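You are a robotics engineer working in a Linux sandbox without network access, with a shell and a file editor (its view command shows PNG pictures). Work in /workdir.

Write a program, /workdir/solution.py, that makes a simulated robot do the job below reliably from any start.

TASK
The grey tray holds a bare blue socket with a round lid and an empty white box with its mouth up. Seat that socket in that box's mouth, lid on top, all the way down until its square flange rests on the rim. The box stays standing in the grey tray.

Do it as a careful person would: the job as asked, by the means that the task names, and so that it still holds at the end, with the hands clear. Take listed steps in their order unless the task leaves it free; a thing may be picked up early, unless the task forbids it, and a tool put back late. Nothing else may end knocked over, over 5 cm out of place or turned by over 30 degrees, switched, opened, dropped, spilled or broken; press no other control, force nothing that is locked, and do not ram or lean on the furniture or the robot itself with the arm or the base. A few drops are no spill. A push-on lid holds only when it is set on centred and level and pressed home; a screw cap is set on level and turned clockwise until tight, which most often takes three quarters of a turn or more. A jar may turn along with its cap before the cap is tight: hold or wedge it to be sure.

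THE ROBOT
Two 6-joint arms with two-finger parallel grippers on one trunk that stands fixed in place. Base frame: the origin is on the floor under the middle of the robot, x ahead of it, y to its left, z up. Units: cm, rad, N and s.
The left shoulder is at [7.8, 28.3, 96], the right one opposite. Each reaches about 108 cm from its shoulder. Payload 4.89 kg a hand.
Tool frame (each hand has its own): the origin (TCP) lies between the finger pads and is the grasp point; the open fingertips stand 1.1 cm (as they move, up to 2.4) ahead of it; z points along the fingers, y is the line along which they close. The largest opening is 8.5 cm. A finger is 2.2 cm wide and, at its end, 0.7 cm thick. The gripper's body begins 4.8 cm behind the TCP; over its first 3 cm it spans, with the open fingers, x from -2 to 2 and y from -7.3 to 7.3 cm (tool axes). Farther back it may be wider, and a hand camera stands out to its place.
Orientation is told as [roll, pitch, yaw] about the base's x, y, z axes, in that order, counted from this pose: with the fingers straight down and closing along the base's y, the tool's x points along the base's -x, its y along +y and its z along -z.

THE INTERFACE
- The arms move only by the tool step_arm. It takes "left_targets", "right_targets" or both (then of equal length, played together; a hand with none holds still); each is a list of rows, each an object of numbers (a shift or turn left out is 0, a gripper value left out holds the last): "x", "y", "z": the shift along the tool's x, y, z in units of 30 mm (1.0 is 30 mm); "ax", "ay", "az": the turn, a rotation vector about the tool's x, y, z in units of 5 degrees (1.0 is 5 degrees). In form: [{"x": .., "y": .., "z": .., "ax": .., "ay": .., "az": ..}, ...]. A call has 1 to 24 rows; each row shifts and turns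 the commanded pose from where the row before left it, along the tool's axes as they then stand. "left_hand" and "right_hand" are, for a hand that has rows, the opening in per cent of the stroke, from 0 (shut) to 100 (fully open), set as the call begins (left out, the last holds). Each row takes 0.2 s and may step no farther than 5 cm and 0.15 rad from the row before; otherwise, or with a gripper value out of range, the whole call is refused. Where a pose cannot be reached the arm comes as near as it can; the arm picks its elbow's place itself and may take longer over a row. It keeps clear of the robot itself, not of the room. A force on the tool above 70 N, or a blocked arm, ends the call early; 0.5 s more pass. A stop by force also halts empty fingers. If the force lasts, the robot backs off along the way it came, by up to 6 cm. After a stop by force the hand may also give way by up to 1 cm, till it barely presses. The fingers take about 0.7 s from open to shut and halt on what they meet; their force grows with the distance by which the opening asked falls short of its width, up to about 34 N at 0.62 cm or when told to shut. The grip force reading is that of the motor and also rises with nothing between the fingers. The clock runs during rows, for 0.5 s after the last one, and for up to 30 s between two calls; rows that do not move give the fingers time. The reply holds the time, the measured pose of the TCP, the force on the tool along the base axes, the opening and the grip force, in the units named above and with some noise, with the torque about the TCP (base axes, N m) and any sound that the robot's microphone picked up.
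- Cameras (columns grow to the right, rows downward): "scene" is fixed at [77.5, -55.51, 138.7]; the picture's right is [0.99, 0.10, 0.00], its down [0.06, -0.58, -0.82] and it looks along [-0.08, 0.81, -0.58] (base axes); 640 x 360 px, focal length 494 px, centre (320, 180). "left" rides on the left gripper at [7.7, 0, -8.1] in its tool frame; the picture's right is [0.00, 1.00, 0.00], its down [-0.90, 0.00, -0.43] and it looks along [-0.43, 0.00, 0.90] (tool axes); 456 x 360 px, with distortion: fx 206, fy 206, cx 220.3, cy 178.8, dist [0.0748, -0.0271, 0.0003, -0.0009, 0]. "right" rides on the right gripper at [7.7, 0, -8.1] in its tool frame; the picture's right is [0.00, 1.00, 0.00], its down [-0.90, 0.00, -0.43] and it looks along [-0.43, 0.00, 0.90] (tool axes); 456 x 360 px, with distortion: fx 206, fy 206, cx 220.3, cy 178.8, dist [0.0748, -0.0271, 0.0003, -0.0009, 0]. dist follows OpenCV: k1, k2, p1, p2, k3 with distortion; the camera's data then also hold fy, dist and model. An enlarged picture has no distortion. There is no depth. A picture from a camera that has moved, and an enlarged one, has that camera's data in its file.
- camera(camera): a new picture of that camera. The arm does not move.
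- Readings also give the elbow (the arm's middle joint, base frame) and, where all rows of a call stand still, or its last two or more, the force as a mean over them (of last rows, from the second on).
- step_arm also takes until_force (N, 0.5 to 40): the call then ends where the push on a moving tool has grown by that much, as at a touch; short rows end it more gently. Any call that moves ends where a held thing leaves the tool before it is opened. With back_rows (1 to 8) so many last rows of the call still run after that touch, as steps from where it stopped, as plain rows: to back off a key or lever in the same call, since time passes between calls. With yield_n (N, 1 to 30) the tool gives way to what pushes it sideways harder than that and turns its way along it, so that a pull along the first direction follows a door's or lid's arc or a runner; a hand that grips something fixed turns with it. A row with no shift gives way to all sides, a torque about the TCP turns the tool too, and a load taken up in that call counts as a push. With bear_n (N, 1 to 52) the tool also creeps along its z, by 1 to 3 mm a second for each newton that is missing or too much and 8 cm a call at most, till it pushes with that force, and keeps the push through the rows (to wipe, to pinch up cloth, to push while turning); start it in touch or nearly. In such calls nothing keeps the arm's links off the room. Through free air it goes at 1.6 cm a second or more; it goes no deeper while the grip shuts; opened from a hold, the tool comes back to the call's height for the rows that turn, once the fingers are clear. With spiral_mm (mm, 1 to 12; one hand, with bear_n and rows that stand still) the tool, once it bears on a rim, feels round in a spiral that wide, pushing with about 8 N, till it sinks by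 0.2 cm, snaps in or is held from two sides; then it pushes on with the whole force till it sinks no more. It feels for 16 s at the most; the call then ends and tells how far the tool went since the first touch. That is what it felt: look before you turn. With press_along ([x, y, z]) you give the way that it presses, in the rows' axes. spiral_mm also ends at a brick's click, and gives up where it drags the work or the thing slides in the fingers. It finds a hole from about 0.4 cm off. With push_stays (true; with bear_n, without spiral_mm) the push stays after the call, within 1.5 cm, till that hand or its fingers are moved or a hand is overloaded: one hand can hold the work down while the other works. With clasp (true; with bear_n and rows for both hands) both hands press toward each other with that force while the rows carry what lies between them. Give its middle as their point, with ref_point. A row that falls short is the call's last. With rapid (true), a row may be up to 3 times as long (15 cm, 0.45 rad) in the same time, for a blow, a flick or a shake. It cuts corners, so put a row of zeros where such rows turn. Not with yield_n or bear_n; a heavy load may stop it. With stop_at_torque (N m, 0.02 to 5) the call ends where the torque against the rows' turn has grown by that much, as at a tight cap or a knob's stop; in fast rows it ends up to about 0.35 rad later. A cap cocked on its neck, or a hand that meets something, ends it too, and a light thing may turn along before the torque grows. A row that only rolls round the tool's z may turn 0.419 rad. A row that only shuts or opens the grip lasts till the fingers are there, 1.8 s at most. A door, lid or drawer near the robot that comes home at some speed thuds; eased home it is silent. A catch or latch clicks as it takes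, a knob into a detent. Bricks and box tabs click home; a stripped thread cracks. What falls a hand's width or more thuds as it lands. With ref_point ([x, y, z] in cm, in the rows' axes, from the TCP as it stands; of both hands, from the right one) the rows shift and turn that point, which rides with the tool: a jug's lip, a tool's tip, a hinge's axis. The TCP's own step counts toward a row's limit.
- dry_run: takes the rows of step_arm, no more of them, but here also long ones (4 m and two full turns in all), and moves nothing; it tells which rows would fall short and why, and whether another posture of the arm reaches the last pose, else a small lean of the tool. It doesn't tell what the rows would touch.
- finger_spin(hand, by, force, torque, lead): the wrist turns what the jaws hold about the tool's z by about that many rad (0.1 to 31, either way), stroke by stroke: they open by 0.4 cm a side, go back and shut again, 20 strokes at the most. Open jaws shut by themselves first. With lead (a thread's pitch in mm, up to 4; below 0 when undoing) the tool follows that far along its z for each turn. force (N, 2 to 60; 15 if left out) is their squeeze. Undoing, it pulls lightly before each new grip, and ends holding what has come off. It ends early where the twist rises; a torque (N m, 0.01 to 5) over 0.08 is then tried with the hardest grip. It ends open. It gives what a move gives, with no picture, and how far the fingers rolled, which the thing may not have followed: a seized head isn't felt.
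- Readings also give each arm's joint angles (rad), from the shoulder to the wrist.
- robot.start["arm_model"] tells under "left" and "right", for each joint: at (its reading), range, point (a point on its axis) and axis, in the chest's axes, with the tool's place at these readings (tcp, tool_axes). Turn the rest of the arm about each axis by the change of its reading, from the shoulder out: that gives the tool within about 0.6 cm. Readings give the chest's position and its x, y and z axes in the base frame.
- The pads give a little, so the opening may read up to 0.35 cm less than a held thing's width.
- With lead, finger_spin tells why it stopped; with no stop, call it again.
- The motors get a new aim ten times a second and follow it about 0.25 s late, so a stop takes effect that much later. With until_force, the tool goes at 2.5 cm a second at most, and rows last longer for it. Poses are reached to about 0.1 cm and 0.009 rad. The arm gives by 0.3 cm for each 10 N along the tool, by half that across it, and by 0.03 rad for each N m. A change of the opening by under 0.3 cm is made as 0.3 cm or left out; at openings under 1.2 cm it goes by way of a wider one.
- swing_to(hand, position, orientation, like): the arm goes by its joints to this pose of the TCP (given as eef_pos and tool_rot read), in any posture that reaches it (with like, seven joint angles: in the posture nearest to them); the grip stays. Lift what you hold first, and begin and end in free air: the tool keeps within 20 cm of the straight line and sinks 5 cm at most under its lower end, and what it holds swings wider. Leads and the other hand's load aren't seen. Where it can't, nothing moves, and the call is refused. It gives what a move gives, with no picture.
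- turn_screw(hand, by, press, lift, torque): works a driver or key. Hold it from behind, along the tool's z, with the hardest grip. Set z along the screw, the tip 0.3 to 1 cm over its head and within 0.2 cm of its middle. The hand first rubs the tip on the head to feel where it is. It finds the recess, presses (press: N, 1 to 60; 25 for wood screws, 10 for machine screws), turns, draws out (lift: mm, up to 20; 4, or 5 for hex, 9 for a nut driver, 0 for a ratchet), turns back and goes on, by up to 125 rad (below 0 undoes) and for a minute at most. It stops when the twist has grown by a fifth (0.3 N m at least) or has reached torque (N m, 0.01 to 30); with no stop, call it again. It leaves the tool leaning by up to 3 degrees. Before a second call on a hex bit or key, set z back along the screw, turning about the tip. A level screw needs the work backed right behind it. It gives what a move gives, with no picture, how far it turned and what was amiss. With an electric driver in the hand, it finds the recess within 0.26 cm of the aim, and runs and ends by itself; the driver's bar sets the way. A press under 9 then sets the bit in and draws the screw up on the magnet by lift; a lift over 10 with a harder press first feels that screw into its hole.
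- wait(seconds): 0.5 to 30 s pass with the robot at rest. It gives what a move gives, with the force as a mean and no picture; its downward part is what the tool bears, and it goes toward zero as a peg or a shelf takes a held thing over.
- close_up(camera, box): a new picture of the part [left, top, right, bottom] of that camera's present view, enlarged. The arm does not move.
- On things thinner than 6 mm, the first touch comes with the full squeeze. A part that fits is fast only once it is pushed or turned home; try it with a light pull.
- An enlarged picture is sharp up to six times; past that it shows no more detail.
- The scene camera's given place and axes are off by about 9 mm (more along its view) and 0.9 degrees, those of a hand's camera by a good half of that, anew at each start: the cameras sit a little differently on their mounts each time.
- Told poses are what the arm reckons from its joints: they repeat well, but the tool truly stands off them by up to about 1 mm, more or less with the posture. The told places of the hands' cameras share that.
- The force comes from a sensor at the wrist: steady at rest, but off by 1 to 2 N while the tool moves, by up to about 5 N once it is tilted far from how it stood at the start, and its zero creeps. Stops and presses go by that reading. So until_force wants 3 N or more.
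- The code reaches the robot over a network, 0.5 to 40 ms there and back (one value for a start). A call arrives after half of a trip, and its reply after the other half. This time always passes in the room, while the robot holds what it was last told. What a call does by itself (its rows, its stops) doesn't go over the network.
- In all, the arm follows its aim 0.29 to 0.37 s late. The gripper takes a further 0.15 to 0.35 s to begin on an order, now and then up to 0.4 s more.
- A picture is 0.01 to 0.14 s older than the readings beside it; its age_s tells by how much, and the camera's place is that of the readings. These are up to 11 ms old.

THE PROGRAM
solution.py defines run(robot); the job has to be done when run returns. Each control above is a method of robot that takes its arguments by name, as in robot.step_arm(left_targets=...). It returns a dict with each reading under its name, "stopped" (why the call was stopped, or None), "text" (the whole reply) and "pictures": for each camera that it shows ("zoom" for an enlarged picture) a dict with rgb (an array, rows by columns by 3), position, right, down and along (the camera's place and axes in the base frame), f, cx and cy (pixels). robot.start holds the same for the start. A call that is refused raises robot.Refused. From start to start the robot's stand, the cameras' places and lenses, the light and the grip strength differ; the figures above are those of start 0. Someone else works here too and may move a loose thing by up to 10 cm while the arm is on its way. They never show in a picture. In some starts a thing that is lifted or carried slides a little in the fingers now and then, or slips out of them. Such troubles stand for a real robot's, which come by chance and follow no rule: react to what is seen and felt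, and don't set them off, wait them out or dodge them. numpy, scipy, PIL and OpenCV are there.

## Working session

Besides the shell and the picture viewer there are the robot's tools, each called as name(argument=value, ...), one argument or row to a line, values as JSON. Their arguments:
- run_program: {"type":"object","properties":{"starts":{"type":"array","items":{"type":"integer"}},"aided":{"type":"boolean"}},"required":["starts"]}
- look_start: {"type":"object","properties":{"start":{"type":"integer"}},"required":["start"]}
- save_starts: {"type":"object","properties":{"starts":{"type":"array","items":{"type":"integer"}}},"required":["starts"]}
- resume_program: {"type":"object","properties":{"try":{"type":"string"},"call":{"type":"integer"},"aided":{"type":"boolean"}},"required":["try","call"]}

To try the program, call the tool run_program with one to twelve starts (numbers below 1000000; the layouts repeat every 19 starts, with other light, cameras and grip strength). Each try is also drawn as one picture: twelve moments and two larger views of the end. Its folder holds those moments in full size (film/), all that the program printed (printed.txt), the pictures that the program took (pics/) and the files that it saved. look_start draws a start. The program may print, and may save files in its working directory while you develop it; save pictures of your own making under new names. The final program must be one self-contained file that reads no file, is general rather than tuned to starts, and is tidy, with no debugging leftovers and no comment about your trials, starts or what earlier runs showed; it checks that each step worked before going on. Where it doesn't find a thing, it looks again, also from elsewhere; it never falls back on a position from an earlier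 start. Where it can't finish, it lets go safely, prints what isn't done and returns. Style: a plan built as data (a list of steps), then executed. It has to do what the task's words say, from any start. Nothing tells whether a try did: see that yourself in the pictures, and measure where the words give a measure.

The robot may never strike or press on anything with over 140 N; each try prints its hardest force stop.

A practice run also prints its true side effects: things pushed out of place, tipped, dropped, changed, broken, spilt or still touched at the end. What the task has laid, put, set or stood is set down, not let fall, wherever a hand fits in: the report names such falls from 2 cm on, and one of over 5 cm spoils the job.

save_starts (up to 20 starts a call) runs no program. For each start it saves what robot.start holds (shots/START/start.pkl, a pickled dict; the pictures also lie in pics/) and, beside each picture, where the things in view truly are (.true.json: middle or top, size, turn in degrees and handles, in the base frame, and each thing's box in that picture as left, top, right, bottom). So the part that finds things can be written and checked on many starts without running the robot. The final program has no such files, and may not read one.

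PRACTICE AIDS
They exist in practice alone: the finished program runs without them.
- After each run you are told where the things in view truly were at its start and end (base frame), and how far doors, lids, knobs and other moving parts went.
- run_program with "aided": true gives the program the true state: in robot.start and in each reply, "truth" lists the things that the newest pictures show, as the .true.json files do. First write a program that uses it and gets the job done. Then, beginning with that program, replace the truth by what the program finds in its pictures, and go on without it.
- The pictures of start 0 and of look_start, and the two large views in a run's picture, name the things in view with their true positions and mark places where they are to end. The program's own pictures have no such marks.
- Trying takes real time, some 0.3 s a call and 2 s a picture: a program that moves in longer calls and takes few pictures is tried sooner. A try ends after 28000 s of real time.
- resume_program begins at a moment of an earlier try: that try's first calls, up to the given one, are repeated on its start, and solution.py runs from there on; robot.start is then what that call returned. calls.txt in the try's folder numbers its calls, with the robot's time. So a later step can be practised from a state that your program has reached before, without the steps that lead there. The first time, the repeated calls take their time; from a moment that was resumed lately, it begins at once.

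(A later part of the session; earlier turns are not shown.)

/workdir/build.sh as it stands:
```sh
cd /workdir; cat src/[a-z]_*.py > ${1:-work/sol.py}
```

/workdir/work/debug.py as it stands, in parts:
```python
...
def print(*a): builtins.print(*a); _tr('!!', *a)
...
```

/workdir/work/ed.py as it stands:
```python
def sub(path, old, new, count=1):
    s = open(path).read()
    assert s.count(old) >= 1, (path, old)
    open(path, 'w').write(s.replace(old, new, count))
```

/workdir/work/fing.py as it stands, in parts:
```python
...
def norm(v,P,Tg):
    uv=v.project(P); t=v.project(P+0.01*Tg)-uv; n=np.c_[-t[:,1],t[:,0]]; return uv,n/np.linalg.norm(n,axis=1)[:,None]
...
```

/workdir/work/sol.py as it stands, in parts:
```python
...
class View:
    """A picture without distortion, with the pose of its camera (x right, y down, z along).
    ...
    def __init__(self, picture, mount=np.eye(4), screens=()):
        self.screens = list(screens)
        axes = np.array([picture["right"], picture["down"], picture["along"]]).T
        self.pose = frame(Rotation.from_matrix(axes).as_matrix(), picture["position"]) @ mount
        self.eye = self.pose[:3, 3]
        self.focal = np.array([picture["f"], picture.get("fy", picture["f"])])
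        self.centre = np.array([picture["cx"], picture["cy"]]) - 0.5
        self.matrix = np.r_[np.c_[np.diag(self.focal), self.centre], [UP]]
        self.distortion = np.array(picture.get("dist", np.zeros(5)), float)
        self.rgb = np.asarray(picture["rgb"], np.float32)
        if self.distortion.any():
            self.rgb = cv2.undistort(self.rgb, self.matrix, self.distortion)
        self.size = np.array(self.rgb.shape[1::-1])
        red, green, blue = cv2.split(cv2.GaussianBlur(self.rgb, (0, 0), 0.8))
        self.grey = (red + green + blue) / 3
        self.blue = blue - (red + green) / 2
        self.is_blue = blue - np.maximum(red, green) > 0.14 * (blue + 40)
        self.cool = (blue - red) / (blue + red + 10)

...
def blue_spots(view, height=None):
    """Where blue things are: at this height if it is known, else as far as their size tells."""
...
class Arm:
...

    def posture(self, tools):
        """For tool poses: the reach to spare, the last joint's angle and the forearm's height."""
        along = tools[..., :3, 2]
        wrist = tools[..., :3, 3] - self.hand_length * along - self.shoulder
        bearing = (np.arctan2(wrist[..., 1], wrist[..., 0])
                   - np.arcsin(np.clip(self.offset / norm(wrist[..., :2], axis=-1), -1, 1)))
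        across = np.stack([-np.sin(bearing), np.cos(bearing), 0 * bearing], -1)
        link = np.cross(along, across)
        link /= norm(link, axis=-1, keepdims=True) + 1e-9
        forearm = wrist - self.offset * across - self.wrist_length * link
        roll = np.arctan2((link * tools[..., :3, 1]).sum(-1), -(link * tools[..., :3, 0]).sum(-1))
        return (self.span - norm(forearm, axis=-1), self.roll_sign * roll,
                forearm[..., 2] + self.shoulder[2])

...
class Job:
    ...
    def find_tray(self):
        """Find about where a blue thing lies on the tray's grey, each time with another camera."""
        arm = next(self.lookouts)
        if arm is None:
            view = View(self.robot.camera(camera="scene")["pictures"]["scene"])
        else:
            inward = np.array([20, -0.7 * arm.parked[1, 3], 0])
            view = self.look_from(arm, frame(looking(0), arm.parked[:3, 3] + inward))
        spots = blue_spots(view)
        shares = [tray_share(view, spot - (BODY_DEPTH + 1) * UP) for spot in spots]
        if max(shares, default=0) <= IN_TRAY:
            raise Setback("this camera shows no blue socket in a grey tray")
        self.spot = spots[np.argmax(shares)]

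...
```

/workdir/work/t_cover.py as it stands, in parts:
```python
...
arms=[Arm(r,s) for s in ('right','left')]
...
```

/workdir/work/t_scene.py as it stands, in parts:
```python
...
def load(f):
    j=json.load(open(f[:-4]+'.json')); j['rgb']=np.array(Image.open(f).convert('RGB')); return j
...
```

```bash
cd /workdir && python - <<'EOF'
import sys; sys.path.insert(0,'work')
from ed import sub
sub('src/c_vision.py','''        self.is_blue = blue - np.maximum(red, green) > 0.14 * (blue + 40)
''','''        is_sky_blue = green - red > 0.45 * (blue - red)  # as the caps on the robot's joints are
        self.is_blue = (blue - np.maximum(red, green) > 0.14 * (blue + 40)) & ~is_sky_blue
''')
sub('src/f_arm.py','''    def posture(self, tools):''','''    def has_in_range(self, point):
        """Whether a point lies well ahead of the shoulder and about within the arm's length."""
        way = point - self.shoulder
        return way[0] > 30 and norm(way) < self.span + self.wrist_length + self.hand_length

    def posture(self, tools):''')
sub('src/h_job.py','''        spots = blue_spots(view)
        shares''','''        spots = [spot for spot in blue_spots(view) if any(a.has_in_range(spot) for a in self.arms)]
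        shares''')
EOF
sh build.sh; python work/t_scene.py; python - <<'EOF'
import sys,glob,pickle; sys.path.insert(0,'/workdir/work')
from sol import *
import t_cover as tc
a=tc.arms[0]; print('range',a.span+a.wrist_length+a.hand_length)
from t_scene import load
ch=[]
fs=sorted(glob.glob('/workdir/runs/02[0-6]*/pics/*_zoom.png'))[::4]
for f in fs:
    v=View(load(f)); r,g,b=cv2.split(cv2.GaussianBlur(v.rgb,(0,0),0.8)); old=b-np.maximum(r,g)>0.14*(b+40)
    if old.sum()>3000: ch.append((1-v.is_blue.sum()/old.sum(),f))
ch.sort(); print(len(ch),[(round(float(c),4),f[14:]) for c,f in ch[-4:]])
EOF
python work/t_slips.py | grep -E "^02[2-6]|^01[78]" | cut -c1-330
```

```text
116 starts; true spots 116 share [0.59, 0.6, 0.65, 0.75]
range [ 90.9 -13.8  75.8] [101.1   2.4  86.9]
true (g-r)/(b-r) [-0.04, 0.12, 0.17]
missing []
1705 [149.   95.3  61.2] 0.40 [ 46.  54. 139.] true share [np.float64(0.64)]
range 115.91175881041545
197 [(0.0, '026_start319/pics/092_zoom.png'), (0.0, '026_start319/pics/108_zoom.png'), (0.0, '026_start319/pics/134_zoom.png'), (0.0, '026_start319/pics/145_zoom.png')]
017_start47 4.4(z-0.67):inj | 4.4(z-0.94):ok 0.07/5.3
017_start76 4.4(z-0.67):OUT r5/6 | 5.5(z-0.97):inj | 5.15(z-0.74):ok 0.56/3.1,1.17/5.8 | 3.5(z-0.58):ok | 3.5(z-0.46):ok 0.35/5.3 | 4.4(z-0.98):OUT r5/6 | 4.4(z-0.66):OUT r5/6 | 4.4(z-0.76):ok
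018_start66 4.4(z-0.67):OUT r4/7 | 4.4(z-0.94):OUT r6/6 | 4.4(z-0.66):OUT r6/6 | 5.15(z-0.61):ok 1.27/13.5 | 4.4(z-0.88):OUT r6/6 | 5.5(z-0.89):OUT r5/6 | 4.4(z-0.88):OUT r6/6 | 5.5(z-0.53):ok | 4.4(z-0.67):OUT r11/19 0.30/2.4 | 3.5(z-0.56):ok | 4.4(z-0.95):OUT r6/6 | 4.4(z-0.98):OUT r5/6 | 4.4(z-0.67):ok
018_start76 4.4(z-0.67):inj | 4.4(z-0.95):OUT r6/6 | 3.5(z-0.76):ok 0.54/15.9 | 4.4(z-0.98):OUT r6/6 | 5.5(z-0.64):OUT r9/22 | 5.5(z-0.98):ok
018_start81 4.4(z-0.67):inj | 3.5(z-0.57):ok 0.14/4.2 | 4.4(z-0.88):OUT r7/15 | 5.5(z-0.99):ok
018_start82 4.4(z-0.67):OUT r5/6 | 5.5(z-0.96):inj | 5.5(z-0.97):ok
025_start300 4.4(z-0.67):inj | 0.3(z-0.91):OUT r5/6 | 4.4(z-0.67):ok
025_start301 4.4(z-0.67):inj | 0.3(z-0.47):ok 0.08/13.9,0.23/15.2 | 4.4(z-0.96):ok
025_start302 4.4(z-0.68):inj | 3.5(z-0.76):OUT r23/24 | 4.4(z-0.96):ok
025_start303 4.4(z-0.67):OUT r7/8 | 0.3(z-0.85):ok | 4.4(z-0.98):OUT r12/19 | 4.4(z-0.98):ok
025_start306 4.4(z-0.67):inj | 5.15(z-0.79):ok 0.31/8.1 | 4.4(z-0.98):ok
026_start312 4.4(z-0.67):OUT r5/6 | 4.4(z-0.66):inj | 5.5(z-0.67):OUT r5/10 | 4.4(z-0.81):OUT r5/6 | 4.4(z-0.84):OUT r5/6 | 5.15(z-0.83):ok 0.26/3.5 | 4.4(z-0.67):ok 0.23/4.7
026_start315 4.4(z-0.67):inj | 3.5(z-0.56):OUT r15/19 | 4.4(z-0.96):OUT r5/6 | 5.5(z-0.99):OUT r6/6 | 5.15(z-0.99):OUT r18/18 | 5.5(z-0.93):ok
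026_start316 4.4(z-0.67):inj 0.33/2.5 | 5.15(z-0.83):ok | 5.5(z-0.97):OUT r5/6 | 5.5(z-0.98):OUT r5/6 | 5.5(z-0.98):OUT r5/6 | 5.15(z-0.99):ok 0.13/5.0 | 5.15(z-0.65):ok | 3.5(z-0.55):OUT r12/19 0.16/11.3 | 3.5(z-0.56):ok | 4.4(z-0.98):ok
026_start317 4.4(z-0.67):OUT r6/6 | 4.4(z-0.94):inj | 5.15(z-0.61):ok 0.40/3.5 | 4.4(z-0.98):OUT r5/6 | 4.4(z-0.98):ok | 4.4(z-0.98):OUT r24/24 | 4.4(z-0.66):OUT r5/6 | 4.4(z-0.67):ok 0.53/1.5
026_start318 4.4(z-0.66):OUT r6/6 | 0.3(z-0.81):OUT r6/6 | 4.4(z-0.93):inj | 4.4(z-0.91):ok
026_start319 4.4(z-0.67):inj | 4.4(z-0.95):OUT r5/14 | 0.3(z-0.8):ok | 4.4(z-0.98):ok
```

```bash
cd /workdir && sh build.sh solution.py && python -c "import ast;ast.parse(open('solution.py').read())" && awk 'length>100' solution.py; grep -nE "open\(|pickle|imwrite|truth|debug|TODO|purpose|development" solution.py; (python -m pyflakes solution.py 2>&1 | head -5); diff work/solution_v021.py solution.py
```

```text
python3.13: No module named pyflakes
12c12
< from itertools import chain, cycle, product
---
> from itertools import chain, cycle, islice, product
261c261,262
<         self.is_blue = blue - np.maximum(red, green) > 0.14 * (blue + 40)
---
>         is_sky_blue = green - red > 0.45 * (blue - red)  # as the caps on the robot's joints are
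>         self.is_blue = (blue - np.maximum(red, green) > 0.14 * (blue + 40)) & ~is_sky_blue
607a609,613
>     def has_in_range(self, point):
>         """Whether a point lies well ahead of the shoulder and about within the arm's length."""
>         way = point - self.shoulder
>         return way[0] > 30 and norm(way) < self.span + self.wrist_length + self.hand_length
> 
766a773,791
> def grips_at_corners(cost):
>     """Grips that pinch a corner of the flange by its faces."""
>     for quarter, lean, closing in product(QUARTER_TURNS, range(-65, 66, 10), (UP, -UP)):
>         diagonal = quarter @ turn(deg(45) * UP) @ LEFT
>         along = turn(deg(lean) * UP) @ -diagonal
>         side = np.cross(closing, along)
>         origin = ((LID_RADIUS + 0.2) * diagonal + FLANGE_THICKNESS / 2 * UP
>                   + np.clip(2 * side @ diagonal, -1, 1) * PAD_HALF_WIDTH * side
>                   - fingertip(FLANGE_THICKNESS) * along)
>         tool = frame(np.c_[side, closing, along], origin)
>         yield Grip(tool, FLANGE_THICKNESS, cost, can_seat=False)
> 
> 
> def spares(grip, *solids):
>     """Whether the fingers keep off these parts of the socket."""
>     points = place(inv(grip.tool), np.concatenate([solid.skin for solid in solids]))
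>     return min(part.distance(points) for part in gripper_parts(grip.width)) > 0.1
> 
> 
773,775c798
<     ends = np.r_[HINGE.skin, TAB.skin]
<     grips = [grip for grip in by_lid if min(part.distance(place(inv(grip.tool), ends))
<                                             for part in gripper_parts(grip.width)) > 0.1]
---
>     grips = [grip for grip in by_lid if spares(grip, HINGE, TAB)]
779a803
>     grips += [grip for grip in grips_at_corners(25) if spares(grip, HINGE, TAB, LID)]
854,855c878,881
<         for index in np.argsort(costs, axis=None)[:min(3000, np.isfinite(costs).sum())]:
<             i, j, k = np.unravel_index(index, costs.shape)
---
>         order = np.argsort(costs, axis=None)[:np.isfinite(costs).sum()]
>         choices = ((i, j, k) for i, j, k in zip(*np.unravel_index(order, costs.shape))
>                    if opening(k))
>         for i, j, k in islice(choices, 3000):
857,858d882
<             if opening(k) is None:
<                 continue
893a918
> EMPTY_OPENING = 0.15
1016c1041
<         if self.arm.width < self.grip.width - 1:
---
>         if self.arm.width < max(self.grip.width - 1, EMPTY_OPENING):
1048c1073
<             if arm.width > 0.2:
---
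>             if arm.width > EMPTY_OPENING:
1068c1093
<         spots = blue_spots(view)
---
>         spots = [spot for spot in blue_spots(view) if any(a.has_in_range(spot) for a in self.arms)]
```

run_program(
  starts=[400,401,402,403,404,405,406,407,408,409,410,411],
)

```text
start 400: the program ran to its end; ended at 51 s after 39 calls; force stops 0; side effects: none; picture: runs/027_start400/film.png
truly, at the start (base frame, cm): lidded socket middle [98.1, -11.6, 80.1], turned -90.0 degrees; socket box mouth top [98.0, 0.4, 80.1], turned -90.0 degrees
truly, at the end (base frame, cm): lidded socket middle [98.1, 0.4, 81.9], turned -90.0 degrees; socket box mouth top [98.0, 0.4, 80.1], turned -90.0 degrees
truly, parts that move: socket lid turns from 0 (shut) to 115 (open) degrees: -0 at the start, -0 to -0 on the way, -0 at the end; gasket carton front flap turns from -90 (shut) to 8 (open) degrees: 8 at the start, 8 to 8 on the way, 8 at the end; gasket carton right flap turns from -90 (shut) to 0 (open) degrees: 0 at the start, 0 to 0 on the way, 0 at the end; socket lid turns from 0 (shut) to 115 (open) degrees: -0 at the start, -0 to -0 on the way, -0 at the end; socket lid turns from 0 (shut) to 115 (open) degrees: -0 at the start, -0 to -0 on the way, -0 at the end; socket lid turns from 0 (shut) to 115 (open) degrees: -0 at the start, -0 to -0 on the way, -0 at the end; socket lid turns from 0 (shut) to 115 (open) degrees: -0 at the start, -0 to -0 on the way, -0 at the end; socket lid turns from 0 (shut) to 115 (open) degrees: -0 at the start, -0 to -0 on the way, -0 at the end
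The socket is seated in the box.

start 401: the program ran to its end; ended at 45 s after 34 calls; force stops 0; side effects: none; picture: runs/027_start401/film.png
truly, at the start (base frame, cm): lidded socket middle [98.1, -6.6, 80.1], turned -90.0 degrees; socket box mouth top [98.0, 5.4, 80.1], turned -90.0 degrees
truly, at the end (base frame, cm): lidded socket middle [98.1, 5.3, 81.9], turned -90.0 degrees; socket box mouth top [98.0, 5.4, 80.1], turned -90.0 degrees
truly, parts that move: socket lid turns from 0 (shut) to 115 (open) degrees: -0 at the start, -0 to -0 on the way, -0 at the end; gasket carton front flap turns from -90 (shut) to 8 (open) degrees: 8 at the start, 8 to 8 on the way, 8 at the end; gasket carton right flap turns from -90 (shut) to 0 (open) degrees: 0 at the start, 0 to 0 on the way, 0 at the end; socket lid turns from 0 (shut) to 115 (open) degrees: -0 at the start, -0 to -0 on the way, -0 at the end; socket lid turns from 0 (shut) to 115 (open) degrees: -0 at the start, -0 to -0 on the way, -0 at the end; socket lid turns from 0 (shut) to 115 (open) degrees: -0 at the start, -0 to -0 on the way, -0 at the end; socket lid turns from 0 (shut) to 115 (open) degrees: -0 at the start, -0 to -0 on the way, -0 at the end; socket lid turns from 0 (shut) to 115 (open) degrees: -0 at the start, -0 to -0 on the way, -0 at the end
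The socket is seated in the box.

start 402: the program ran to its end; ended at 44 s after 34 calls; force stops 0; side effects: none; picture: runs/027_start402/film.png
truly, at the start (base frame, cm): lidded socket middle [93.1, -1.6, 80.1], turned -90.0 degrees; socket box mouth top [93.0, 10.4, 80.1], turned -90.0 degrees
truly, at the end (base frame, cm): lidded socket middle [93.1, 10.4, 81.9], turned -90.0 degrees; socket box mouth top [93.0, 10.4, 80.1], turned -90.0 degrees
truly, parts that move: socket lid turns from 0 (shut) to 115 (open) degrees: -0 at the start, -0 to -0 on the way, -0 at the end; gasket carton front flap turns from -90 (shut) to 8 (open) degrees: 8 at the start, 8 to 8 on the way, 8 at the end; gasket carton right flap turns from -90 (shut) to 0 (open) degrees: 0 at the start, 0 to 0 on the way, 0 at the end; socket lid turns from 0 (shut) to 115 (open) degrees: -0 at the start, -0 to -0 on the way, -0 at the end; socket lid turns from 0 (shut) to 115 (open) degrees: -0 at the start, -0 to -0 on the way, -0 at the end; socket lid turns from 0 (shut) to 115 (open) degrees: -0 at the start, -0 to -0 on the way, -0 at the end; socket lid turns from 0 (shut) to 115 (open) degrees: -0 at the start, -0 to -0 on the way, -0 at the end; socket lid turns from 0 (shut) to 115 (open) degrees: -0 at the start, -0 to -0 on the way, -0 at the end
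The socket is seated in the box.

start 403: the program ran to its end; ended at 47 s after 34 calls; force stops 0; side effects: none; picture: runs/027_start403/film.png
truly, at the start (base frame, cm): lidded socket middle [98.1, -11.6, 80.1], turned -90.0 degrees; socket box mouth top [98.0, 0.4, 80.1], turned -90.0 degrees; socket lid middle [97.9, -11.6, 81.8], turned to -0.0 degrees (shut 0.0, open 115.0); grey parts tray middle [95.0, -5.6, 78.7], turned -90.0 degrees
truly, at the end (base frame, cm): lidded socket middle [98.0, 0.4, 81.9], turned -90.0 degrees; socket box mouth top [98.0, 0.4, 80.1], turned -90.0 degrees
truly, parts that move: socket lid turns from 0 (shut) to 115 (open) degrees: -0 at the start, -0 to -0 on the way, -0 at the end; gasket carton front flap turns from -90 (shut) to 8 (open) degrees: 8 at the start, 8 to 8 on the way, 8 at the end; gasket carton right flap turns from -90 (shut) to 0 (open) degrees: 0 at the start, 0 to 0 on the way, 0 at the end; socket lid turns from 0 (shut) to 115 (open) degrees: -0 at the start, -0 to -0 on the way, -0 at the end; socket lid turns from 0 (shut) to 115 (open) degrees: -0 at the start, -0 to -0 on the way, -0 at the end; socket lid turns from 0 (shut) to 115 (open) degrees: -0 at the start, -0 to -0 on the way, -0 at the end; socket lid turns from 0 (shut) to 115 (open) degrees: -0 at the start, -0 to -0 on the way, -0 at the end; socket lid turns from 0 (shut) to 115 (open) degrees: -0 at the start, -0 to -0 on the way, -0 at the end
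The socket is seated in the box.

start 404: the program ran to its end; ended at 45 s after 35 calls; force stops 0; side effects: none; picture: runs/027_start404/film.png
truly, at the start (base frame, cm): lidded socket middle [98.1, -6.6, 80.1], turned -90.0 degrees; socket box mouth top [98.0, 5.4, 80.1], turned -90.0 degrees
truly, at the end (base frame, cm): lidded socket middle [98.1, 5.4, 81.9], turned -90.0 degrees; socket box mouth top [98.0, 5.4, 80.1], turned -90.0 degrees
truly, parts that move: socket lid turns from 0 (shut) to 115 (open) degrees: -0 at the start, -0 to -0 on the way, -0 at the end; gasket carton front flap turns from -90 (shut) to 8 (open) degrees: 8 at the start, 8 to 8 on the way, 8 at the end; gasket carton right flap turns from -90 (shut) to 0 (open) degrees: 0 at the start, 0 to 0 on the way, 0 at the end; socket lid turns from 0 (shut) to 115 (open) degrees: -0 at the start, -0 to -0 on the way, -0 at the end; socket lid turns from 0 (shut) to 115 (open) degrees: -0 at the start, -0 to -0 on the way, -0 at the end; socket lid turns from 0 (shut) to 115 (open) degrees: -0 at the start, -0 to -0 on the way, -0 at the end; socket lid turns from 0 (shut) to 115 (open) degrees: -0 at the start, -0 to -0 on the way, -0 at the end; socket lid turns from 0 (shut) to 115 (open) degrees: -0 at the start, -0 to -0 on the way, -0 at the end
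The socket is seated in the box.

start 405: the program ran to its end; ended at 58 s after 46 calls; force stops 0; side effects: none; picture: runs/027_start405/film.png
truly, at the start (base frame, cm): lidded socket middle [98.1, -11.6, 80.1], turned -90.0 degrees; socket box mouth top [98.0, 0.4, 80.1], turned -90.0 degrees; socket lid middle [97.9, -11.6, 81.8], turned to -0.0 degrees (shut 0.0, open 115.0)
truly, at the end (base frame, cm): lidded socket middle [98.0, 0.3, 81.9], turned -90.0 degrees; socket box mouth top [98.0, 0.4, 80.1], turned -90.0 degrees
truly, parts that move: socket lid turns from 0 (shut) to 115 (open) degrees: -0 at the start, -0 to -0 on the way, -0 at the end; gasket carton front flap turns from -90 (shut) to 8 (open) degrees: 8 at the start, 8 to 8 on the way, 8 at the end; gasket carton right flap turns from -90 (shut) to 0 (open) degrees: 0 at the start, 0 to 0 on the way, 0 at the end; socket box carton front flap turns from -90 (shut) to 58 (open) degrees: 58.5 at the start, 58.5 to 58.5 on the way, 58.5 at the end; socket lid turns from 0 (shut) to 115 (open) degrees: -0 at the start, -0 to -0 on the way, -0 at the end; socket lid turns from 0 (shut) to 115 (open) degrees: -0 at the start, -0 to -0 on the way, -0 at the end; socket lid turns from 0 (shut) to 115 (open) degrees: -0 at the start, -0 to -0 on the way, -0 at the end; socket lid turns from 0 (shut) to 115 (open) degrees: -0 at the start, -0 to -0 on the way, -0 at the end
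approach the socket: the socket is no longer where it was
The socket is seated in the box.

start 406: the program ran to its end; ended at 43 s after 34 calls; force stops 0; side effects: none; picture: runs/027_start406/film.png
truly, at the start (base frame, cm): lidded socket middle [98.1, -6.6, 80.1], turned -90.0 degrees; socket box mouth top [98.0, 5.4, 80.1], turned -90.0 degrees
truly, at the end (base frame, cm): lidded socket middle [98.1, 5.4, 81.9], turned -90.0 degrees; socket box mouth top [98.0, 5.4, 80.1], turned -90.0 degrees
truly, parts that move: socket lid turns from 0 (shut) to 115 (open) degrees: -0 at the start, -0 to -0 on the way, -0 at the end; gasket carton front flap turns from -90 (shut) to 8 (open) degrees: 8 at the start, 8 to 8 on the way, 8 at the end; gasket carton right flap turns from -90 (shut) to 0 (open) degrees: 0 at the start, 0 to 0 on the way, 0 at the end; socket lid turns from 0 (shut) to 115 (open) degrees: -0 at the start, -0 to -0 on the way, -0 at the end; socket lid turns from 0 (shut) to 115 (open) degrees: -0 at the start, -0 to -0 on the way, -0 at the end; socket lid turns from 0 (shut) to 115 (open) degrees: -0 at the start, -0 to -0 on the way, -0 at the end; socket lid turns from 0 (shut) to 115 (open) degrees: -0 at the start, -0 to -0 on the way, -0 at the end; socket lid turns from 0 (shut) to 115 (open) degrees: -0 at the start, -0 to -0 on the way, -0 at the end
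The socket is seated in the box.

start 407: the program ran to its end; ended at 62 s after 48 calls; force stops 0; side effects: none; picture: runs/027_start407/film.png
truly, at the start (base frame, cm): lidded socket middle [98.1, -6.6, 80.1], turned -90.0 degrees; socket box mouth top [98.0, 5.4, 80.1], turned -90.0 degrees; cable gland middle [91.1, 7.2, 79.2], turned 125.0 degrees
truly, at the end (base frame, cm): lidded socket middle [98.1, 5.3, 81.9], turned -90.0 degrees; socket box mouth top [98.0, 5.4, 80.1], turned -90.0 degrees
truly, parts that move: socket lid turns from 0 (shut) to 115 (open) degrees: -0 at the start, -0 to -0 on the way, -0 at the end; gasket carton front flap turns from -90 (shut) to 8 (open) degrees: 8 at the start, 8 to 8 on the way, 8 at the end; gasket carton right flap turns from -90 (shut) to 0 (open) degrees: 0 at the start, 0 to 0 on the way, 0 at the end; socket lid turns from 0 (shut) to 115 (open) degrees: -0 at the start, -0 to -0 on the way, -0 at the end; socket lid turns from 0 (shut) to 115 (open) degrees: -0 at the start, -0 to -0 on the way, -0 at the end; socket lid turns from 0 (shut) to 115 (open) degrees: -0 at the start, -0 to -0 on the way, -0 at the end; socket lid turns from 0 (shut) to 115 (open) degrees: -0 at the start, -0 to -0 on the way, -0 at the end; socket lid turns from 0 (shut) to 115 (open) degrees: -0 at the start, -0 to -0 on the way, -0 at the end
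approach the socket: the socket is no longer where it was
The socket is seated in the box.

start 408: the program ran to its end; ended at 45 s after 34 calls; force stops 0; side effects: none; picture: runs/027_start408/film.png
truly, at the start (base frame, cm): lidded socket middle [98.1, -6.6, 80.1], turned -90.0 degrees; socket box mouth top [98.0, 5.4, 80.1], turned -90.0 degrees
truly, at the end (base frame, cm): lidded socket middle [98.1, 5.4, 81.9], turned -90.0 degrees; socket box mouth top [98.0, 5.4, 80.1], turned -90.0 degrees
truly, parts that move: socket lid turns from 0 (shut) to 115 (open) degrees: -0 at the start, -0 to -0 on the way, -0 at the end; socket lid turns from 0 (shut) to 115 (open) degrees: -0 at the start, -0 to -0 on the way, -0 at the end; gasket carton front flap turns from -90 (shut) to 8 (open) degrees: 8 at the start, 8 to 8 on the way, 8 at the end; gasket carton right flap turns from -90 (shut) to 0 (open) degrees: 0 at the start, 0 to 0 on the way, 0 at the end; socket lid turns from 0 (shut) to 115 (open) degrees: -0 at the start, -0 to -0 on the way, -0 at the end; socket lid turns from 0 (shut) to 115 (open) degrees: -0 at the start, -0 to -0 on the way, -0 at the end; socket lid turns from 0 (shut) to 115 (open) degrees: -0 at the start, -0 to -0 on the way, -0 at the end; socket lid turns from 0 (shut) to 115 (open) degrees: -0 at the start, -0 to -0 on the way, -0 at the end
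The socket is seated in the box.

start 409: the program ran to its end; ended at 45 s after 34 calls; force stops 0; side effects: none; picture: runs/027_start409/film.png
truly, at the start (base frame, cm): lidded socket middle [98.1, -6.6, 80.1], turned -90.0 degrees; socket box mouth top [98.0, 5.4, 80.1], turned -90.0 degrees; socket lid middle [97.9, -6.6, 81.8], turned to -0.0 degrees (shut 0.0, open 115.0); grey parts tray middle [95.0, -0.6, 78.7], turned -90.0 degrees
truly, at the end (base frame, cm): lidded socket middle [98.2, 5.4, 81.9], turned -90.0 degrees; socket box mouth top [98.0, 5.4, 80.1], turned -90.0 degrees
truly, parts that move: socket lid turns from 0 (shut) to 115 (open) degrees: -0 at the start, -0 to -0 on the way, -0 at the end; gasket carton front flap turns from -90 (shut) to 8 (open) degrees: 8 at the start, 8 to 8 on the way, 8 at the end; gasket carton right flap turns from -90 (shut) to 0 (open) degrees: 0 at the start, 0 to 0 on the way, 0 at the end; socket lid turns from 0 (shut) to 115 (open) degrees: -0 at the start, -0 to -0 on the way, -0 at the end; socket lid turns from 0 (shut) to 115 (open) degrees: -0 at the start, -0 to -0 on the way, -0 at the end; socket lid turns from 0 (shut) to 115 (open) degrees: -0 at the start, -0 to -0 on the way, -0 at the end; socket lid turns from 0 (shut) to 115 (open) degrees: -0 at the start, -0 to -0 on the way, -0 at the end; socket lid turns from 0 (shut) to 115 (open) degrees: -0 at the start, -0 to -0 on the way, -0 at the end
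The socket is seated in the box.

start 410: the program ran to its end; ended at 80 s after 60 calls; force stops 0; side effects: none; picture: runs/027_start410/film.png
truly, at the start (base frame, cm): lidded socket middle [98.1, -6.6, 80.1], turned -90.0 degrees; socket box mouth top [98.0, 5.4, 80.1], turned -90.0 degrees; cable gland middle [91.1, 7.2, 79.2], turned 125.0 degrees
truly, at the end (base frame, cm): lidded socket middle [98.0, 5.4, 81.9], turned 178.0 degrees; socket box mouth top [98.0, 5.6, 80.1], turned -92.0 degrees
truly, parts that move: socket lid turns from 0 (shut) to 115 (open) degrees: -0 at the start, -0 to -0 on the way, -0 at the end; gasket carton front flap turns from -90 (shut) to 8 (open) degrees: 8 at the start, 8 to 8 on the way, 8 at the end; gasket carton right flap turns from -90 (shut) to 0 (open) degrees: 0 at the start, 0 to 0 on the way, 0 at the end; socket lid turns from 0 (shut) to 115 (open) degrees: -0 at the start, -0 to -0 on the way, -0 at the end; socket lid turns from 0 (shut) to 115 (open) degrees: -0 at the start, -0 to -0 on the way, -0 at the end; socket lid turns from 0 (shut) to 115 (open) degrees: -0 at the start, -0 to -0 on the way, -0 at the end; socket lid turns from 0 (shut) to 115 (open) degrees: -0 at the start, -0 to -0 on the way, -0 at the end; socket lid turns from 0 (shut) to 115 (open) degrees: -0 at the start, -0 to -0 on the way, -0 at the end
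carry the socket: the right hand's move ended early (stopped in row 8 (right hand): the held thing left the tool; the commanded pose is now the measured one)
The socket is seated in the box.

start 411: the program ran to its end; ended at 47 s after 34 calls; force stops 0; side effects: none; picture: runs/027_start411/film.png
truly, at the start (base frame, cm): lidded socket middle [98.1, -6.6, 80.1], turned -90.0 degrees; socket box mouth top [98.0, 5.4, 80.1], turned -90.0 degrees; socket lid middle [97.9, -6.6, 81.8], turned to -0.0 degrees (shut 0.0, open 115.0)
truly, at the end (base frame, cm): lidded socket middle [98.1, 5.4, 81.9], turned -90.0 degrees; socket box mouth top [98.0, 5.4, 80.1], turned -90.0 degrees
truly, parts that move: socket lid turns from 0 (shut) to 115 (open) degrees: -0 at the start, -0 to -0 on the way, -0 at the end; gasket carton front flap turns from -90 (shut) to 8 (open) degrees: 8 at the start, 8 to 8 on the way, 8 at the end; gasket carton right flap turns from -90 (shut) to 0 (open) degrees: 0 at the start, 0 to 0 on the way, 0 at the end; socket lid turns from 0 (shut) to 115 (open) degrees: -0 at the start, -0 to -0 on the way, -0 at the end; socket lid turns from 0 (shut) to 115 (open) degrees: -0 at the start, -0 to -0 on the way, -0 at the end; socket lid turns from 0 (shut) to 115 (open) degrees: -0 at the start, -0 to -0 on the way, -0 at the end; socket lid turns from 0 (shut) to 115 (open) degrees: -0 at the start, -0 to -0 on the way, -0 at the end; socket lid turns from 0 (shut) to 115 (open) degrees: -0 at the start, -0 to -0 on the way, -0 at the end
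The socket is seated in the box.
```

run_program(
  starts=[5001,5102,5203,5304,5405,5506,5607,5708,5809,5910,6011,6112],
)

```text
start 5001: the program ran to its end; ended at 44 s after 34 calls; force stops 0; side effects: none; picture: runs/028_start5001/film.png
truly, at the start (base frame, cm): lidded socket middle [98.1, -11.6, 80.1], turned -90.0 degrees; socket box mouth top [98.0, 0.4, 80.1], turned -90.0 degrees; socket lid middle [97.9, -11.6, 81.8], turned to -0.0 degrees (shut 0.0, open 115.0)
truly, at the end (base frame, cm): lidded socket middle [98.1, 0.5, 81.9], turned -90.0 degrees; socket box mouth top [98.0, 0.4, 80.1], turned -90.0 degrees
truly, parts that move: socket lid turns from 0 (shut) to 115 (open) degrees: -0 at the start, -0 to -0 on the way, -0 at the end; gasket carton front flap turns from -90 (shut) to 8 (open) degrees: 8 at the start, 8 to 8 on the way, 8 at the end; gasket carton right flap turns from -90 (shut) to 0 (open) degrees: 0 at the start, 0 to 0 on the way, 0 at the end; socket lid turns from 0 (shut) to 115 (open) degrees: -0 at the start, -0 to -0 on the way, -0 at the end; socket lid turns from 0 (shut) to 115 (open) degrees: -0 at the start, -0 to -0 on the way, -0 at the end; socket lid turns from 0 (shut) to 115 (open) degrees: -0 at the start, -0 to -0 on the way, -0 at the end; socket lid turns from 0 (shut) to 115 (open) degrees: -0 at the start, -0 to -0 on the way, -0 at the end; socket lid turns from 0 (shut) to 115 (open) degrees: -0 at the start, -0 to -0 on the way, -0 at the end
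The socket is seated in the box.

start 5102: the program ran to its end; ended at 81 s after 64 calls; force stops 0; side effects: none; picture: runs/028_start5102/film.png
truly, at the start (base frame, cm): lidded socket middle [98.1, -6.6, 80.1], turned -90.0 degrees; socket box mouth top [98.0, 5.4, 80.1], turned -90.0 degrees
truly, at the end (base frame, cm): lidded socket middle [98.0, 5.4, 81.9], turned -90.0 degrees; socket box mouth top [98.0, 5.4, 80.1], turned -90.0 degrees
truly, parts that move: socket lid turns from 0 (shut) to 115 (open) degrees: -0 at the start, -0 to -0 on the way, -0 at the end; gasket carton front flap turns from -90 (shut) to 8 (open) degrees: 8 at the start, 8 to 8 on the way, 8 at the end; gasket carton right flap turns from -90 (shut) to 0 (open) degrees: 0 at the start, 0 to 0 on the way, 0 at the end; socket lid turns from 0 (shut) to 115 (open) degrees: -0 at the start, -0 to -0 on the way, -0 at the end; socket lid turns from 0 (shut) to 115 (open) degrees: -0 at the start, -0 to -0 on the way, -0 at the end; socket lid turns from 0 (shut) to 115 (open) degrees: -0 at the start, -0 to -0 on the way, -0 at the end; socket lid turns from 0 (shut) to 115 (open) degrees: -0 at the start, -0 to -0 on the way, -0 at the end; gasket carton back flap turns from -90 (shut) to 0 (open) degrees: -1.6 at the start, -1.6 to -1.6 on the way, -1.6 at the end
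approach the socket: the socket is no longer where it was
lift the socket: the right hand's move ended early (stopped in row 5 (right hand): the held thing left the tool; the commanded pose is now the measured one)
The socket is seated in the box.

start 5203: the program ran to its end; ended at 47 s after 35 calls; force stops 0; side effects: none; picture: runs/028_start5203/film.png
truly, at the start (base frame, cm): lidded socket middle [98.1, -6.6, 80.1], turned -90.0 degrees; socket box mouth top [98.0, 5.4, 80.1], turned -90.0 degrees; cable gland middle [91.1, 7.2, 79.2], turned 125.0 degrees
truly, at the end (base frame, cm): lidded socket middle [98.1, 5.4, 81.9], turned -90.0 degrees; socket box mouth top [98.0, 5.4, 80.1], turned -90.0 degrees
truly, parts that move: socket lid turns from 0 (shut) to 115 (open) degrees: -0 at the start, -0 to -0 on the way, -0 at the end; gasket carton front flap turns from -90 (shut) to 8 (open) degrees: 8 at the start, 8 to 8 on the way, 8 at the end; gasket carton right flap turns from -90 (shut) to 0 (open) degrees: 0 at the start, 0 to 0 on the way, 0 at the end; socket lid turns from 0 (shut) to 115 (open) degrees: -0 at the start, -0 to -0 on the way, -0 at the end; socket lid turns from 0 (shut) to 115 (open) degrees: -0 at the start, -0 to -0 on the way, -0 at the end; socket lid turns from 0 (shut) to 115 (open) degrees: -0 at the start, -0 to -0 on the way, -0 at the end; socket lid turns from 0 (shut) to 115 (open) degrees: -0 at the start, -0 to -0 on the way, -0 at the end; socket lid turns from 0 (shut) to 115 (open) degrees: -0 at the start, -0 to -0 on the way, -0 at the end
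The socket is seated in the box.

start 5304: the program ran to its end; ended at 47 s after 35 calls; force stops 0; side effects: none; picture: runs/028_start5304/film.png
truly, at the start (base frame, cm): lidded socket middle [93.1, -1.6, 80.1], turned -90.0 degrees; socket box mouth top [93.0, 10.4, 80.1], turned -90.0 degrees; cable gland middle [86.1, 12.2, 79.2], turned 125.0 degrees; socket box middle [93.0, 10.4, 80.4], turned -90.0 degrees; grey parts tray middle [90.0, 4.4, 78.7], turned -90.0 degrees; socket lid middle [92.9, -1.6, 81.8], turned to -0.0 degrees (shut 0.0, open 115.0)
truly, at the end (base frame, cm): lidded socket middle [93.1, 10.4, 81.9], turned -90.0 degrees; socket box mouth top [93.0, 10.4, 80.1], turned -90.0 degrees
truly, parts that move: socket lid turns from 0 (shut) to 115 (open) degrees: -0 at the start, -0 to -0 on the way, -0 at the end; socket lid turns from 0 (shut) to 115 (open) degrees: -0 at the start, -0 to -0 on the way, -0 at the end; gasket carton front flap turns from -90 (shut) to 8 (open) degrees: 8 at the start, 8 to 8 on the way, 8 at the end; socket lid turns from 0 (shut) to 115 (open) degrees: -0 at the start, -0 to -0 on the way, -0 at the end; gasket carton right flap turns from -90 (shut) to 0 (open) degrees: 0 at the start, 0 to 0 on the way, 0 at the end; socket lid turns from 0 (shut) to 115 (open) degrees: -0 at the start, -0 to -0 on the way, -0 at the end; socket lid turns from 0 (shut) to 115 (open) degrees: -0 at the start, -0 to -0 on the way, -0 at the end; socket lid turns from 0 (shut) to 115 (open) degrees: -0 at the start, -0 to -0 on the way, -0 at the end
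The socket is seated in the box.

start 5405: the program ran to its end; ended at 59 s after 47 calls; force stops 0; side effects: none; picture: runs/028_start5405/film.png
truly, at the start (base frame, cm): lidded socket middle [98.1, -6.6, 80.1], turned -90.0 degrees; socket box mouth top [98.0, 5.4, 80.1], turned -90.0 degrees
truly, at the end (base frame, cm): lidded socket middle [98.1, 5.3, 81.9], turned -90.0 degrees; socket box mouth top [98.0, 5.4, 80.1], turned -90.0 degrees
truly, parts that move: socket lid turns from 0 (shut) to 115 (open) degrees: -0 at the start, -0 to -0 on the way, -0 at the end; gasket carton front flap turns from -90 (shut) to 8 (open) degrees: 8 at the start, 8 to 8 on the way, 8 at the end; gasket carton right flap turns from -90 (shut) to 0 (open) degrees: 0 at the start, 0 to 0 on the way, 0 at the end; socket lid turns from 0 (shut) to 115 (open) degrees: -0 at the start, -0 to -0 on the way, -0 at the end; socket lid turns from 0 (shut) to 115 (open) degrees: -0 at the start, -0 to -0 on the way, -0 at the end; socket lid turns from 0 (shut) to 115 (open) degrees: -0 at the start, -0 to -0 on the way, -0 at the end; socket lid turns from 0 (shut) to 115 (open) degrees: -0 at the start, -0 to -0 on the way, -0 at the end; socket lid turns from 0 (shut) to 115 (open) degrees: -0 at the start, -0 to -0 on the way, -0 at the end
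approach the socket: the socket is no longer where it was
The socket is seated in the box.

start 5506: the program ran to its end; ended at 57 s after 46 calls; force stops 0; side effects: none; picture: runs/028_start5506/film.png
truly, at the start (base frame, cm): lidded socket middle [98.1, -6.6, 80.1], turned -90.0 degrees; socket box mouth top [98.0, 5.4, 80.1], turned -90.0 degrees
truly, at the end (base frame, cm): lidded socket middle [98.1, 5.4, 81.9], turned -90.0 degrees; socket box mouth top [98.0, 5.4, 80.1], turned -90.0 degrees
truly, parts that move: socket lid turns from 0 (shut) to 115 (open) degrees: -0 at the start, -0 to -0 on the way, -0 at the end; gasket carton front flap turns from -90 (shut) to 8 (open) degrees: 8 at the start, 8 to 8 on the way, 8 at the end; gasket carton right flap turns from -90 (shut) to 0 (open) degrees: 0 at the start, 0 to 0 on the way, 0 at the end; socket lid turns from 0 (shut) to 115 (open) degrees: -0 at the start, -0 to -0 on the way, -0 at the end; socket lid turns from 0 (shut) to 115 (open) degrees: -0 at the start, -0 to -0 on the way, -0 at the end; socket lid turns from 0 (shut) to 115 (open) degrees: -0 at the start, -0 to -0 on the way, -0 at the end; socket lid turns from 0 (shut) to 115 (open) degrees: -0 at the start, -0 to -0 on the way, -0 at the end; gasket carton back flap turns from -90 (shut) to 0 (open) degrees: -1.6 at the start, -1.6 to -1.6 on the way, -1.6 at the end
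approach the socket: the socket is no longer where it was
The socket is seated in the box.

start 5607: the program ran to its end; ended at 59 s after 47 calls; force stops 0; side effects: none; picture: runs/028_start5607/film.png
truly, at the start (base frame, cm): lidded socket middle [98.1, -6.6, 80.1], turned -90.0 degrees; socket box mouth top [98.0, 5.4, 80.1], turned -90.0 degrees
truly, at the end (base frame, cm): lidded socket middle [98.1, 5.4, 81.9], turned -90.0 degrees; socket box mouth top [98.0, 5.4, 80.1], turned -90.0 degrees
truly, parts that move: socket lid turns from 0 (shut) to 115 (open) degrees: -0 at the start, -0 to -0 on the way, -0 at the end; gasket carton right flap turns from -90 (shut) to 0 (open) degrees: 0 at the start, 0 to 0 on the way, 0 at the end; gasket carton front flap turns from -90 (shut) to 8 (open) degrees: 8 at the start, 8 to 8 on the way, 8 at the end; socket lid turns from 0 (shut) to 115 (open) degrees: -0 at the start, -0 to -0 on the way, -0 at the end; socket lid turns from 0 (shut) to 115 (open) degrees: -0 at the start, -0 to -0 on the way, -0 at the end; socket lid turns from 0 (shut) to 115 (open) degrees: -0 at the start, -0 to -0 on the way, -0 at the end; socket lid turns from 0 (shut) to 115 (open) degrees: -0 at the start, -0 to -0 on the way, -0 at the end; gasket carton back flap turns from -90 (shut) to 0 (open) degrees: -1.6 at the start, -1.6 to -1.6 on the way, -1.6 at the end
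approach the socket: the socket is no longer where it was
The socket is seated in the box.

start 5708: the program ran to its end; ended at 47 s after 35 calls; force stops 0; side effects: none; picture: runs/028_start5708/film.png
truly, at the start (base frame, cm): lidded socket middle [98.1, -6.6, 80.1], turned -90.0 degrees; socket box mouth top [98.0, 5.4, 80.1], turned -90.0 degrees
truly, at the end (base frame, cm): lidded socket middle [98.1, 5.4, 81.9], turned -90.0 degrees; socket box mouth top [98.0, 5.4, 80.1], turned -90.0 degrees
truly, parts that move: socket lid turns from 0 (shut) to 115 (open) degrees: -0 at the start, -0 to -0 on the way, -0 at the end; gasket carton front flap turns from -90 (shut) to 8 (open) degrees: 8 at the start, 8 to 8 on the way, 8 at the end; gasket carton right flap turns from -90 (shut) to 0 (open) degrees: 0 at the start, 0 to 0 on the way, 0 at the end; socket lid turns from 0 (shut) to 115 (open) degrees: -0 at the start, -0 to -0 on the way, -0 at the end; socket lid turns from 0 (shut) to 115 (open) degrees: -0 at the start, -0 to -0 on the way, -0 at the end; socket lid turns from 0 (shut) to 115 (open) degrees: -0 at the start, -0 to -0 on the way, -0 at the end; socket lid turns from 0 (shut) to 115 (open) degrees: -0 at the start, -0 to -0 on the way, -0 at the end; socket lid turns from 0 (shut) to 115 (open) degrees: -0 at the start, -0 to -0 on the way, -0 at the end
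The socket is seated in the box.

start 5809: the program ran to its end; ended at 45 s after 34 calls; force stops 0; side effects: none; picture: runs/028_start5809/film.png
truly, at the start (base frame, cm): lidded socket middle [98.1, -6.6, 80.1], turned -90.0 degrees; socket box mouth top [98.0, 5.4, 80.1], turned -90.0 degrees; cable gland middle [91.1, 7.2, 79.2], turned 125.0 degrees
truly, at the end (base frame, cm): lidded socket middle [98.1, 5.4, 81.9], turned -90.0 degrees; socket box mouth top [98.0, 5.4, 80.1], turned -90.0 degrees
truly, parts that move: socket lid turns from 0 (shut) to 115 (open) degrees: -0 at the start, -0 to -0 on the way, -0 at the end; gasket carton front flap turns from -90 (shut) to 8 (open) degrees: 8 at the start, 8 to 8 on the way, 8 at the end; gasket carton right flap turns from -90 (shut) to 0 (open) degrees: 0 at the start, 0 to 0 on the way, 0 at the end; socket lid turns from 0 (shut) to 115 (open) degrees: -0 at the start, -0 to -0 on the way, -0 at the end; socket lid turns from 0 (shut) to 115 (open) degrees: -0 at the start, -0 to -0 on the way, -0 at the end; socket lid turns from 0 (shut) to 115 (open) degrees: -0 at the start, -0 to -0 on the way, -0 at the end; socket lid turns from 0 (shut) to 115 (open) degrees: -0 at the start, -0 to -0 on the way, -0 at the end; socket lid turns from 0 (shut) to 115 (open) degrees: -0 at the start, -0 to -0 on the way, -0 at the end
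The socket is seated in the box.

start 5910: the program ran to its end; ended at 45 s after 35 calls; force stops 0; side effects: none; picture: runs/028_start5910/film.png
truly, at the start (base frame, cm): lidded socket middle [98.1, -11.6, 80.1], turned -90.0 degrees; socket box mouth top [98.0, 0.4, 80.1], turned -90.0 degrees; socket lid middle [97.9, -11.6, 81.8], turned to -0.0 degrees (shut 0.0, open 115.0); grey parts tray middle [95.0, -5.6, 78.7], turned -90.0 degrees
truly, at the end (base frame, cm): lidded socket middle [98.1, 0.4, 81.9], turned -90.0 degrees; socket box mouth top [98.0, 0.4, 80.1], turned -90.0 degrees
truly, parts that move: socket lid turns from 0 (shut) to 115 (open) degrees: -0 at the start, -0 to -0 on the way, -0 at the end; gasket carton front flap turns from -90 (shut) to 8 (open) degrees: 8 at the start, 8 to 8 on the way, 8 at the end; gasket carton right flap turns from -90 (shut) to 0 (open) degrees: 0 at the start, 0 to 0 on the way, 0 at the end; socket box carton front flap turns from -90 (shut) to 58 (open) degrees: 58.5 at the start, 58.5 to 58.5 on the way, 58.5 at the end; socket lid turns from 0 (shut) to 115 (open) degrees: -0 at the start, -0 to -0 on the way, -0 at the end; socket lid turns from 0 (shut) to 115 (open) degrees: -0 at the start, -0 to -0 on the way, -0 at the end; socket lid turns from 0 (shut) to 115 (open) degrees: -0 at the start, -0 to -0 on the way, -0 at the end; socket lid turns from 0 (shut) to 115 (open) degrees: -0 at the start, -0 to -0 on the way, -0 at the end
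The socket is seated in the box.

start 6011: the program ran to its end; ended at 45 s after 35 calls; force stops 0; side effects: none; picture: runs/028_start6011/film.png
truly, at the start (base frame, cm): lidded socket middle [98.1, -6.6, 80.1], turned -90.0 degrees; socket box mouth top [98.0, 5.4, 80.1], turned -90.0 degrees; socket lid middle [97.9, -6.6, 81.8], turned to -0.0 degrees (shut 0.0, open 115.0)
truly, at the end (base frame, cm): lidded socket middle [98.1, 5.4, 81.9], turned -91.0 degrees; socket box mouth top [98.0, 5.4, 80.1], turned -90.0 degrees
truly, parts that move: socket lid turns from 0 (shut) to 115 (open) degrees: -0 at the start, -0 to -0 on the way, -0 at the end; gasket carton front flap turns from -90 (shut) to 8 (open) degrees: 8 at the start, 8 to 8 on the way, 8 at the end; gasket carton right flap turns from -90 (shut) to 0 (open) degrees: 0 at the start, 0 to 0 on the way, 0 at the end; socket lid turns from 0 (shut) to 115 (open) degrees: -0 at the start, -0 to -0 on the way, -0 at the end; socket lid turns from 0 (shut) to 115 (open) degrees: -0 at the start, -0 to -0 on the way, -0 at the end; socket lid turns from 0 (shut) to 115 (open) degrees: -0 at the start, -0 to -0 on the way, -0 at the end; socket lid turns from 0 (shut) to 115 (open) degrees: -0 at the start, -0 to -0 on the way, -0 at the end; socket lid turns from 0 (shut) to 115 (open) degrees: -0 at the start, -0 to -0 on the way, -0 at the end
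The socket is seated in the box.

start 6112: the program ran to its end; ended at 44 s after 34 calls; force stops 0; side effects: none; picture: runs/028_start6112/film.png
truly, at the start (base frame, cm): lidded socket middle [98.1, -6.6, 80.1], turned -90.0 degrees; socket box mouth top [98.0, 5.4, 80.1], turned -90.0 degrees
truly, at the end (base frame, cm): lidded socket middle [98.1, 5.4, 81.9], turned -90.0 degrees; socket box mouth top [98.0, 5.4, 80.1], turned -90.0 degrees
truly, parts that move: socket lid turns from 0 (shut) to 115 (open) degrees: -0 at the start, -0 to -0 on the way, -0 at the end; gasket carton front flap turns from -90 (shut) to 8 (open) degrees: 8 at the start, 8 to 8 on the way, 8 at the end; gasket carton right flap turns from -90 (shut) to 0 (open) degrees: 0 at the start, 0 to 0 on the way, 0 at the end; socket lid turns from 0 (shut) to 115 (open) degrees: -0 at the start, -0 to -0 on the way, -0 at the end; socket lid turns from 0 (shut) to 115 (open) degrees: -0 at the start, -0 to -0 on the way, -0 at the end; socket lid turns from 0 (shut) to 115 (open) degrees: -0 at the start, -0 to -0 on the way, -0 at the end; socket lid turns from 0 (shut) to 115 (open) degrees: -0 at the start, -0 to -0 on the way, -0 at the end; socket lid turns from 0 (shut) to 115 (open) degrees: -0 at the start, -0 to -0 on the way, -0 at the end
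The socket is seated in the box.
```

```bash
cd /workdir && python - <<'EOF'
import glob, cv2, numpy as np
tiles=[]
for d in sorted(glob.glob('runs/02[78]_start*')):
    f=sorted(glob.glob(d+'/pics/*_zoom.png'))[-1]
    im=cv2.imread(f); h,w=im.shape[:2]
    im=cv2.resize(im[h//6:h*5//6+h//12, w//5:w*4//5],(210,204),interpolation=cv2.INTER_AREA)
    cv2.putText(im,d.split('start')[1],(4,16),0,0.5,(0,255,255),2); tiles.append(im)
cv2.imwrite('work/final_closeups2.png',np.vstack([np.hstack(tiles[i:i+6]) for i in range(0,24,6)]))
EOF
sh build.sh work/check.py; cmp work/check.py solution.py && echo "solution.py is the clean build"; grep -l "held thing left" runs/02[78]_start*/printed.txt
```

```text
solution.py is the clean build
runs/027_start410/printed.txt
runs/028_start5102/printed.txt
```

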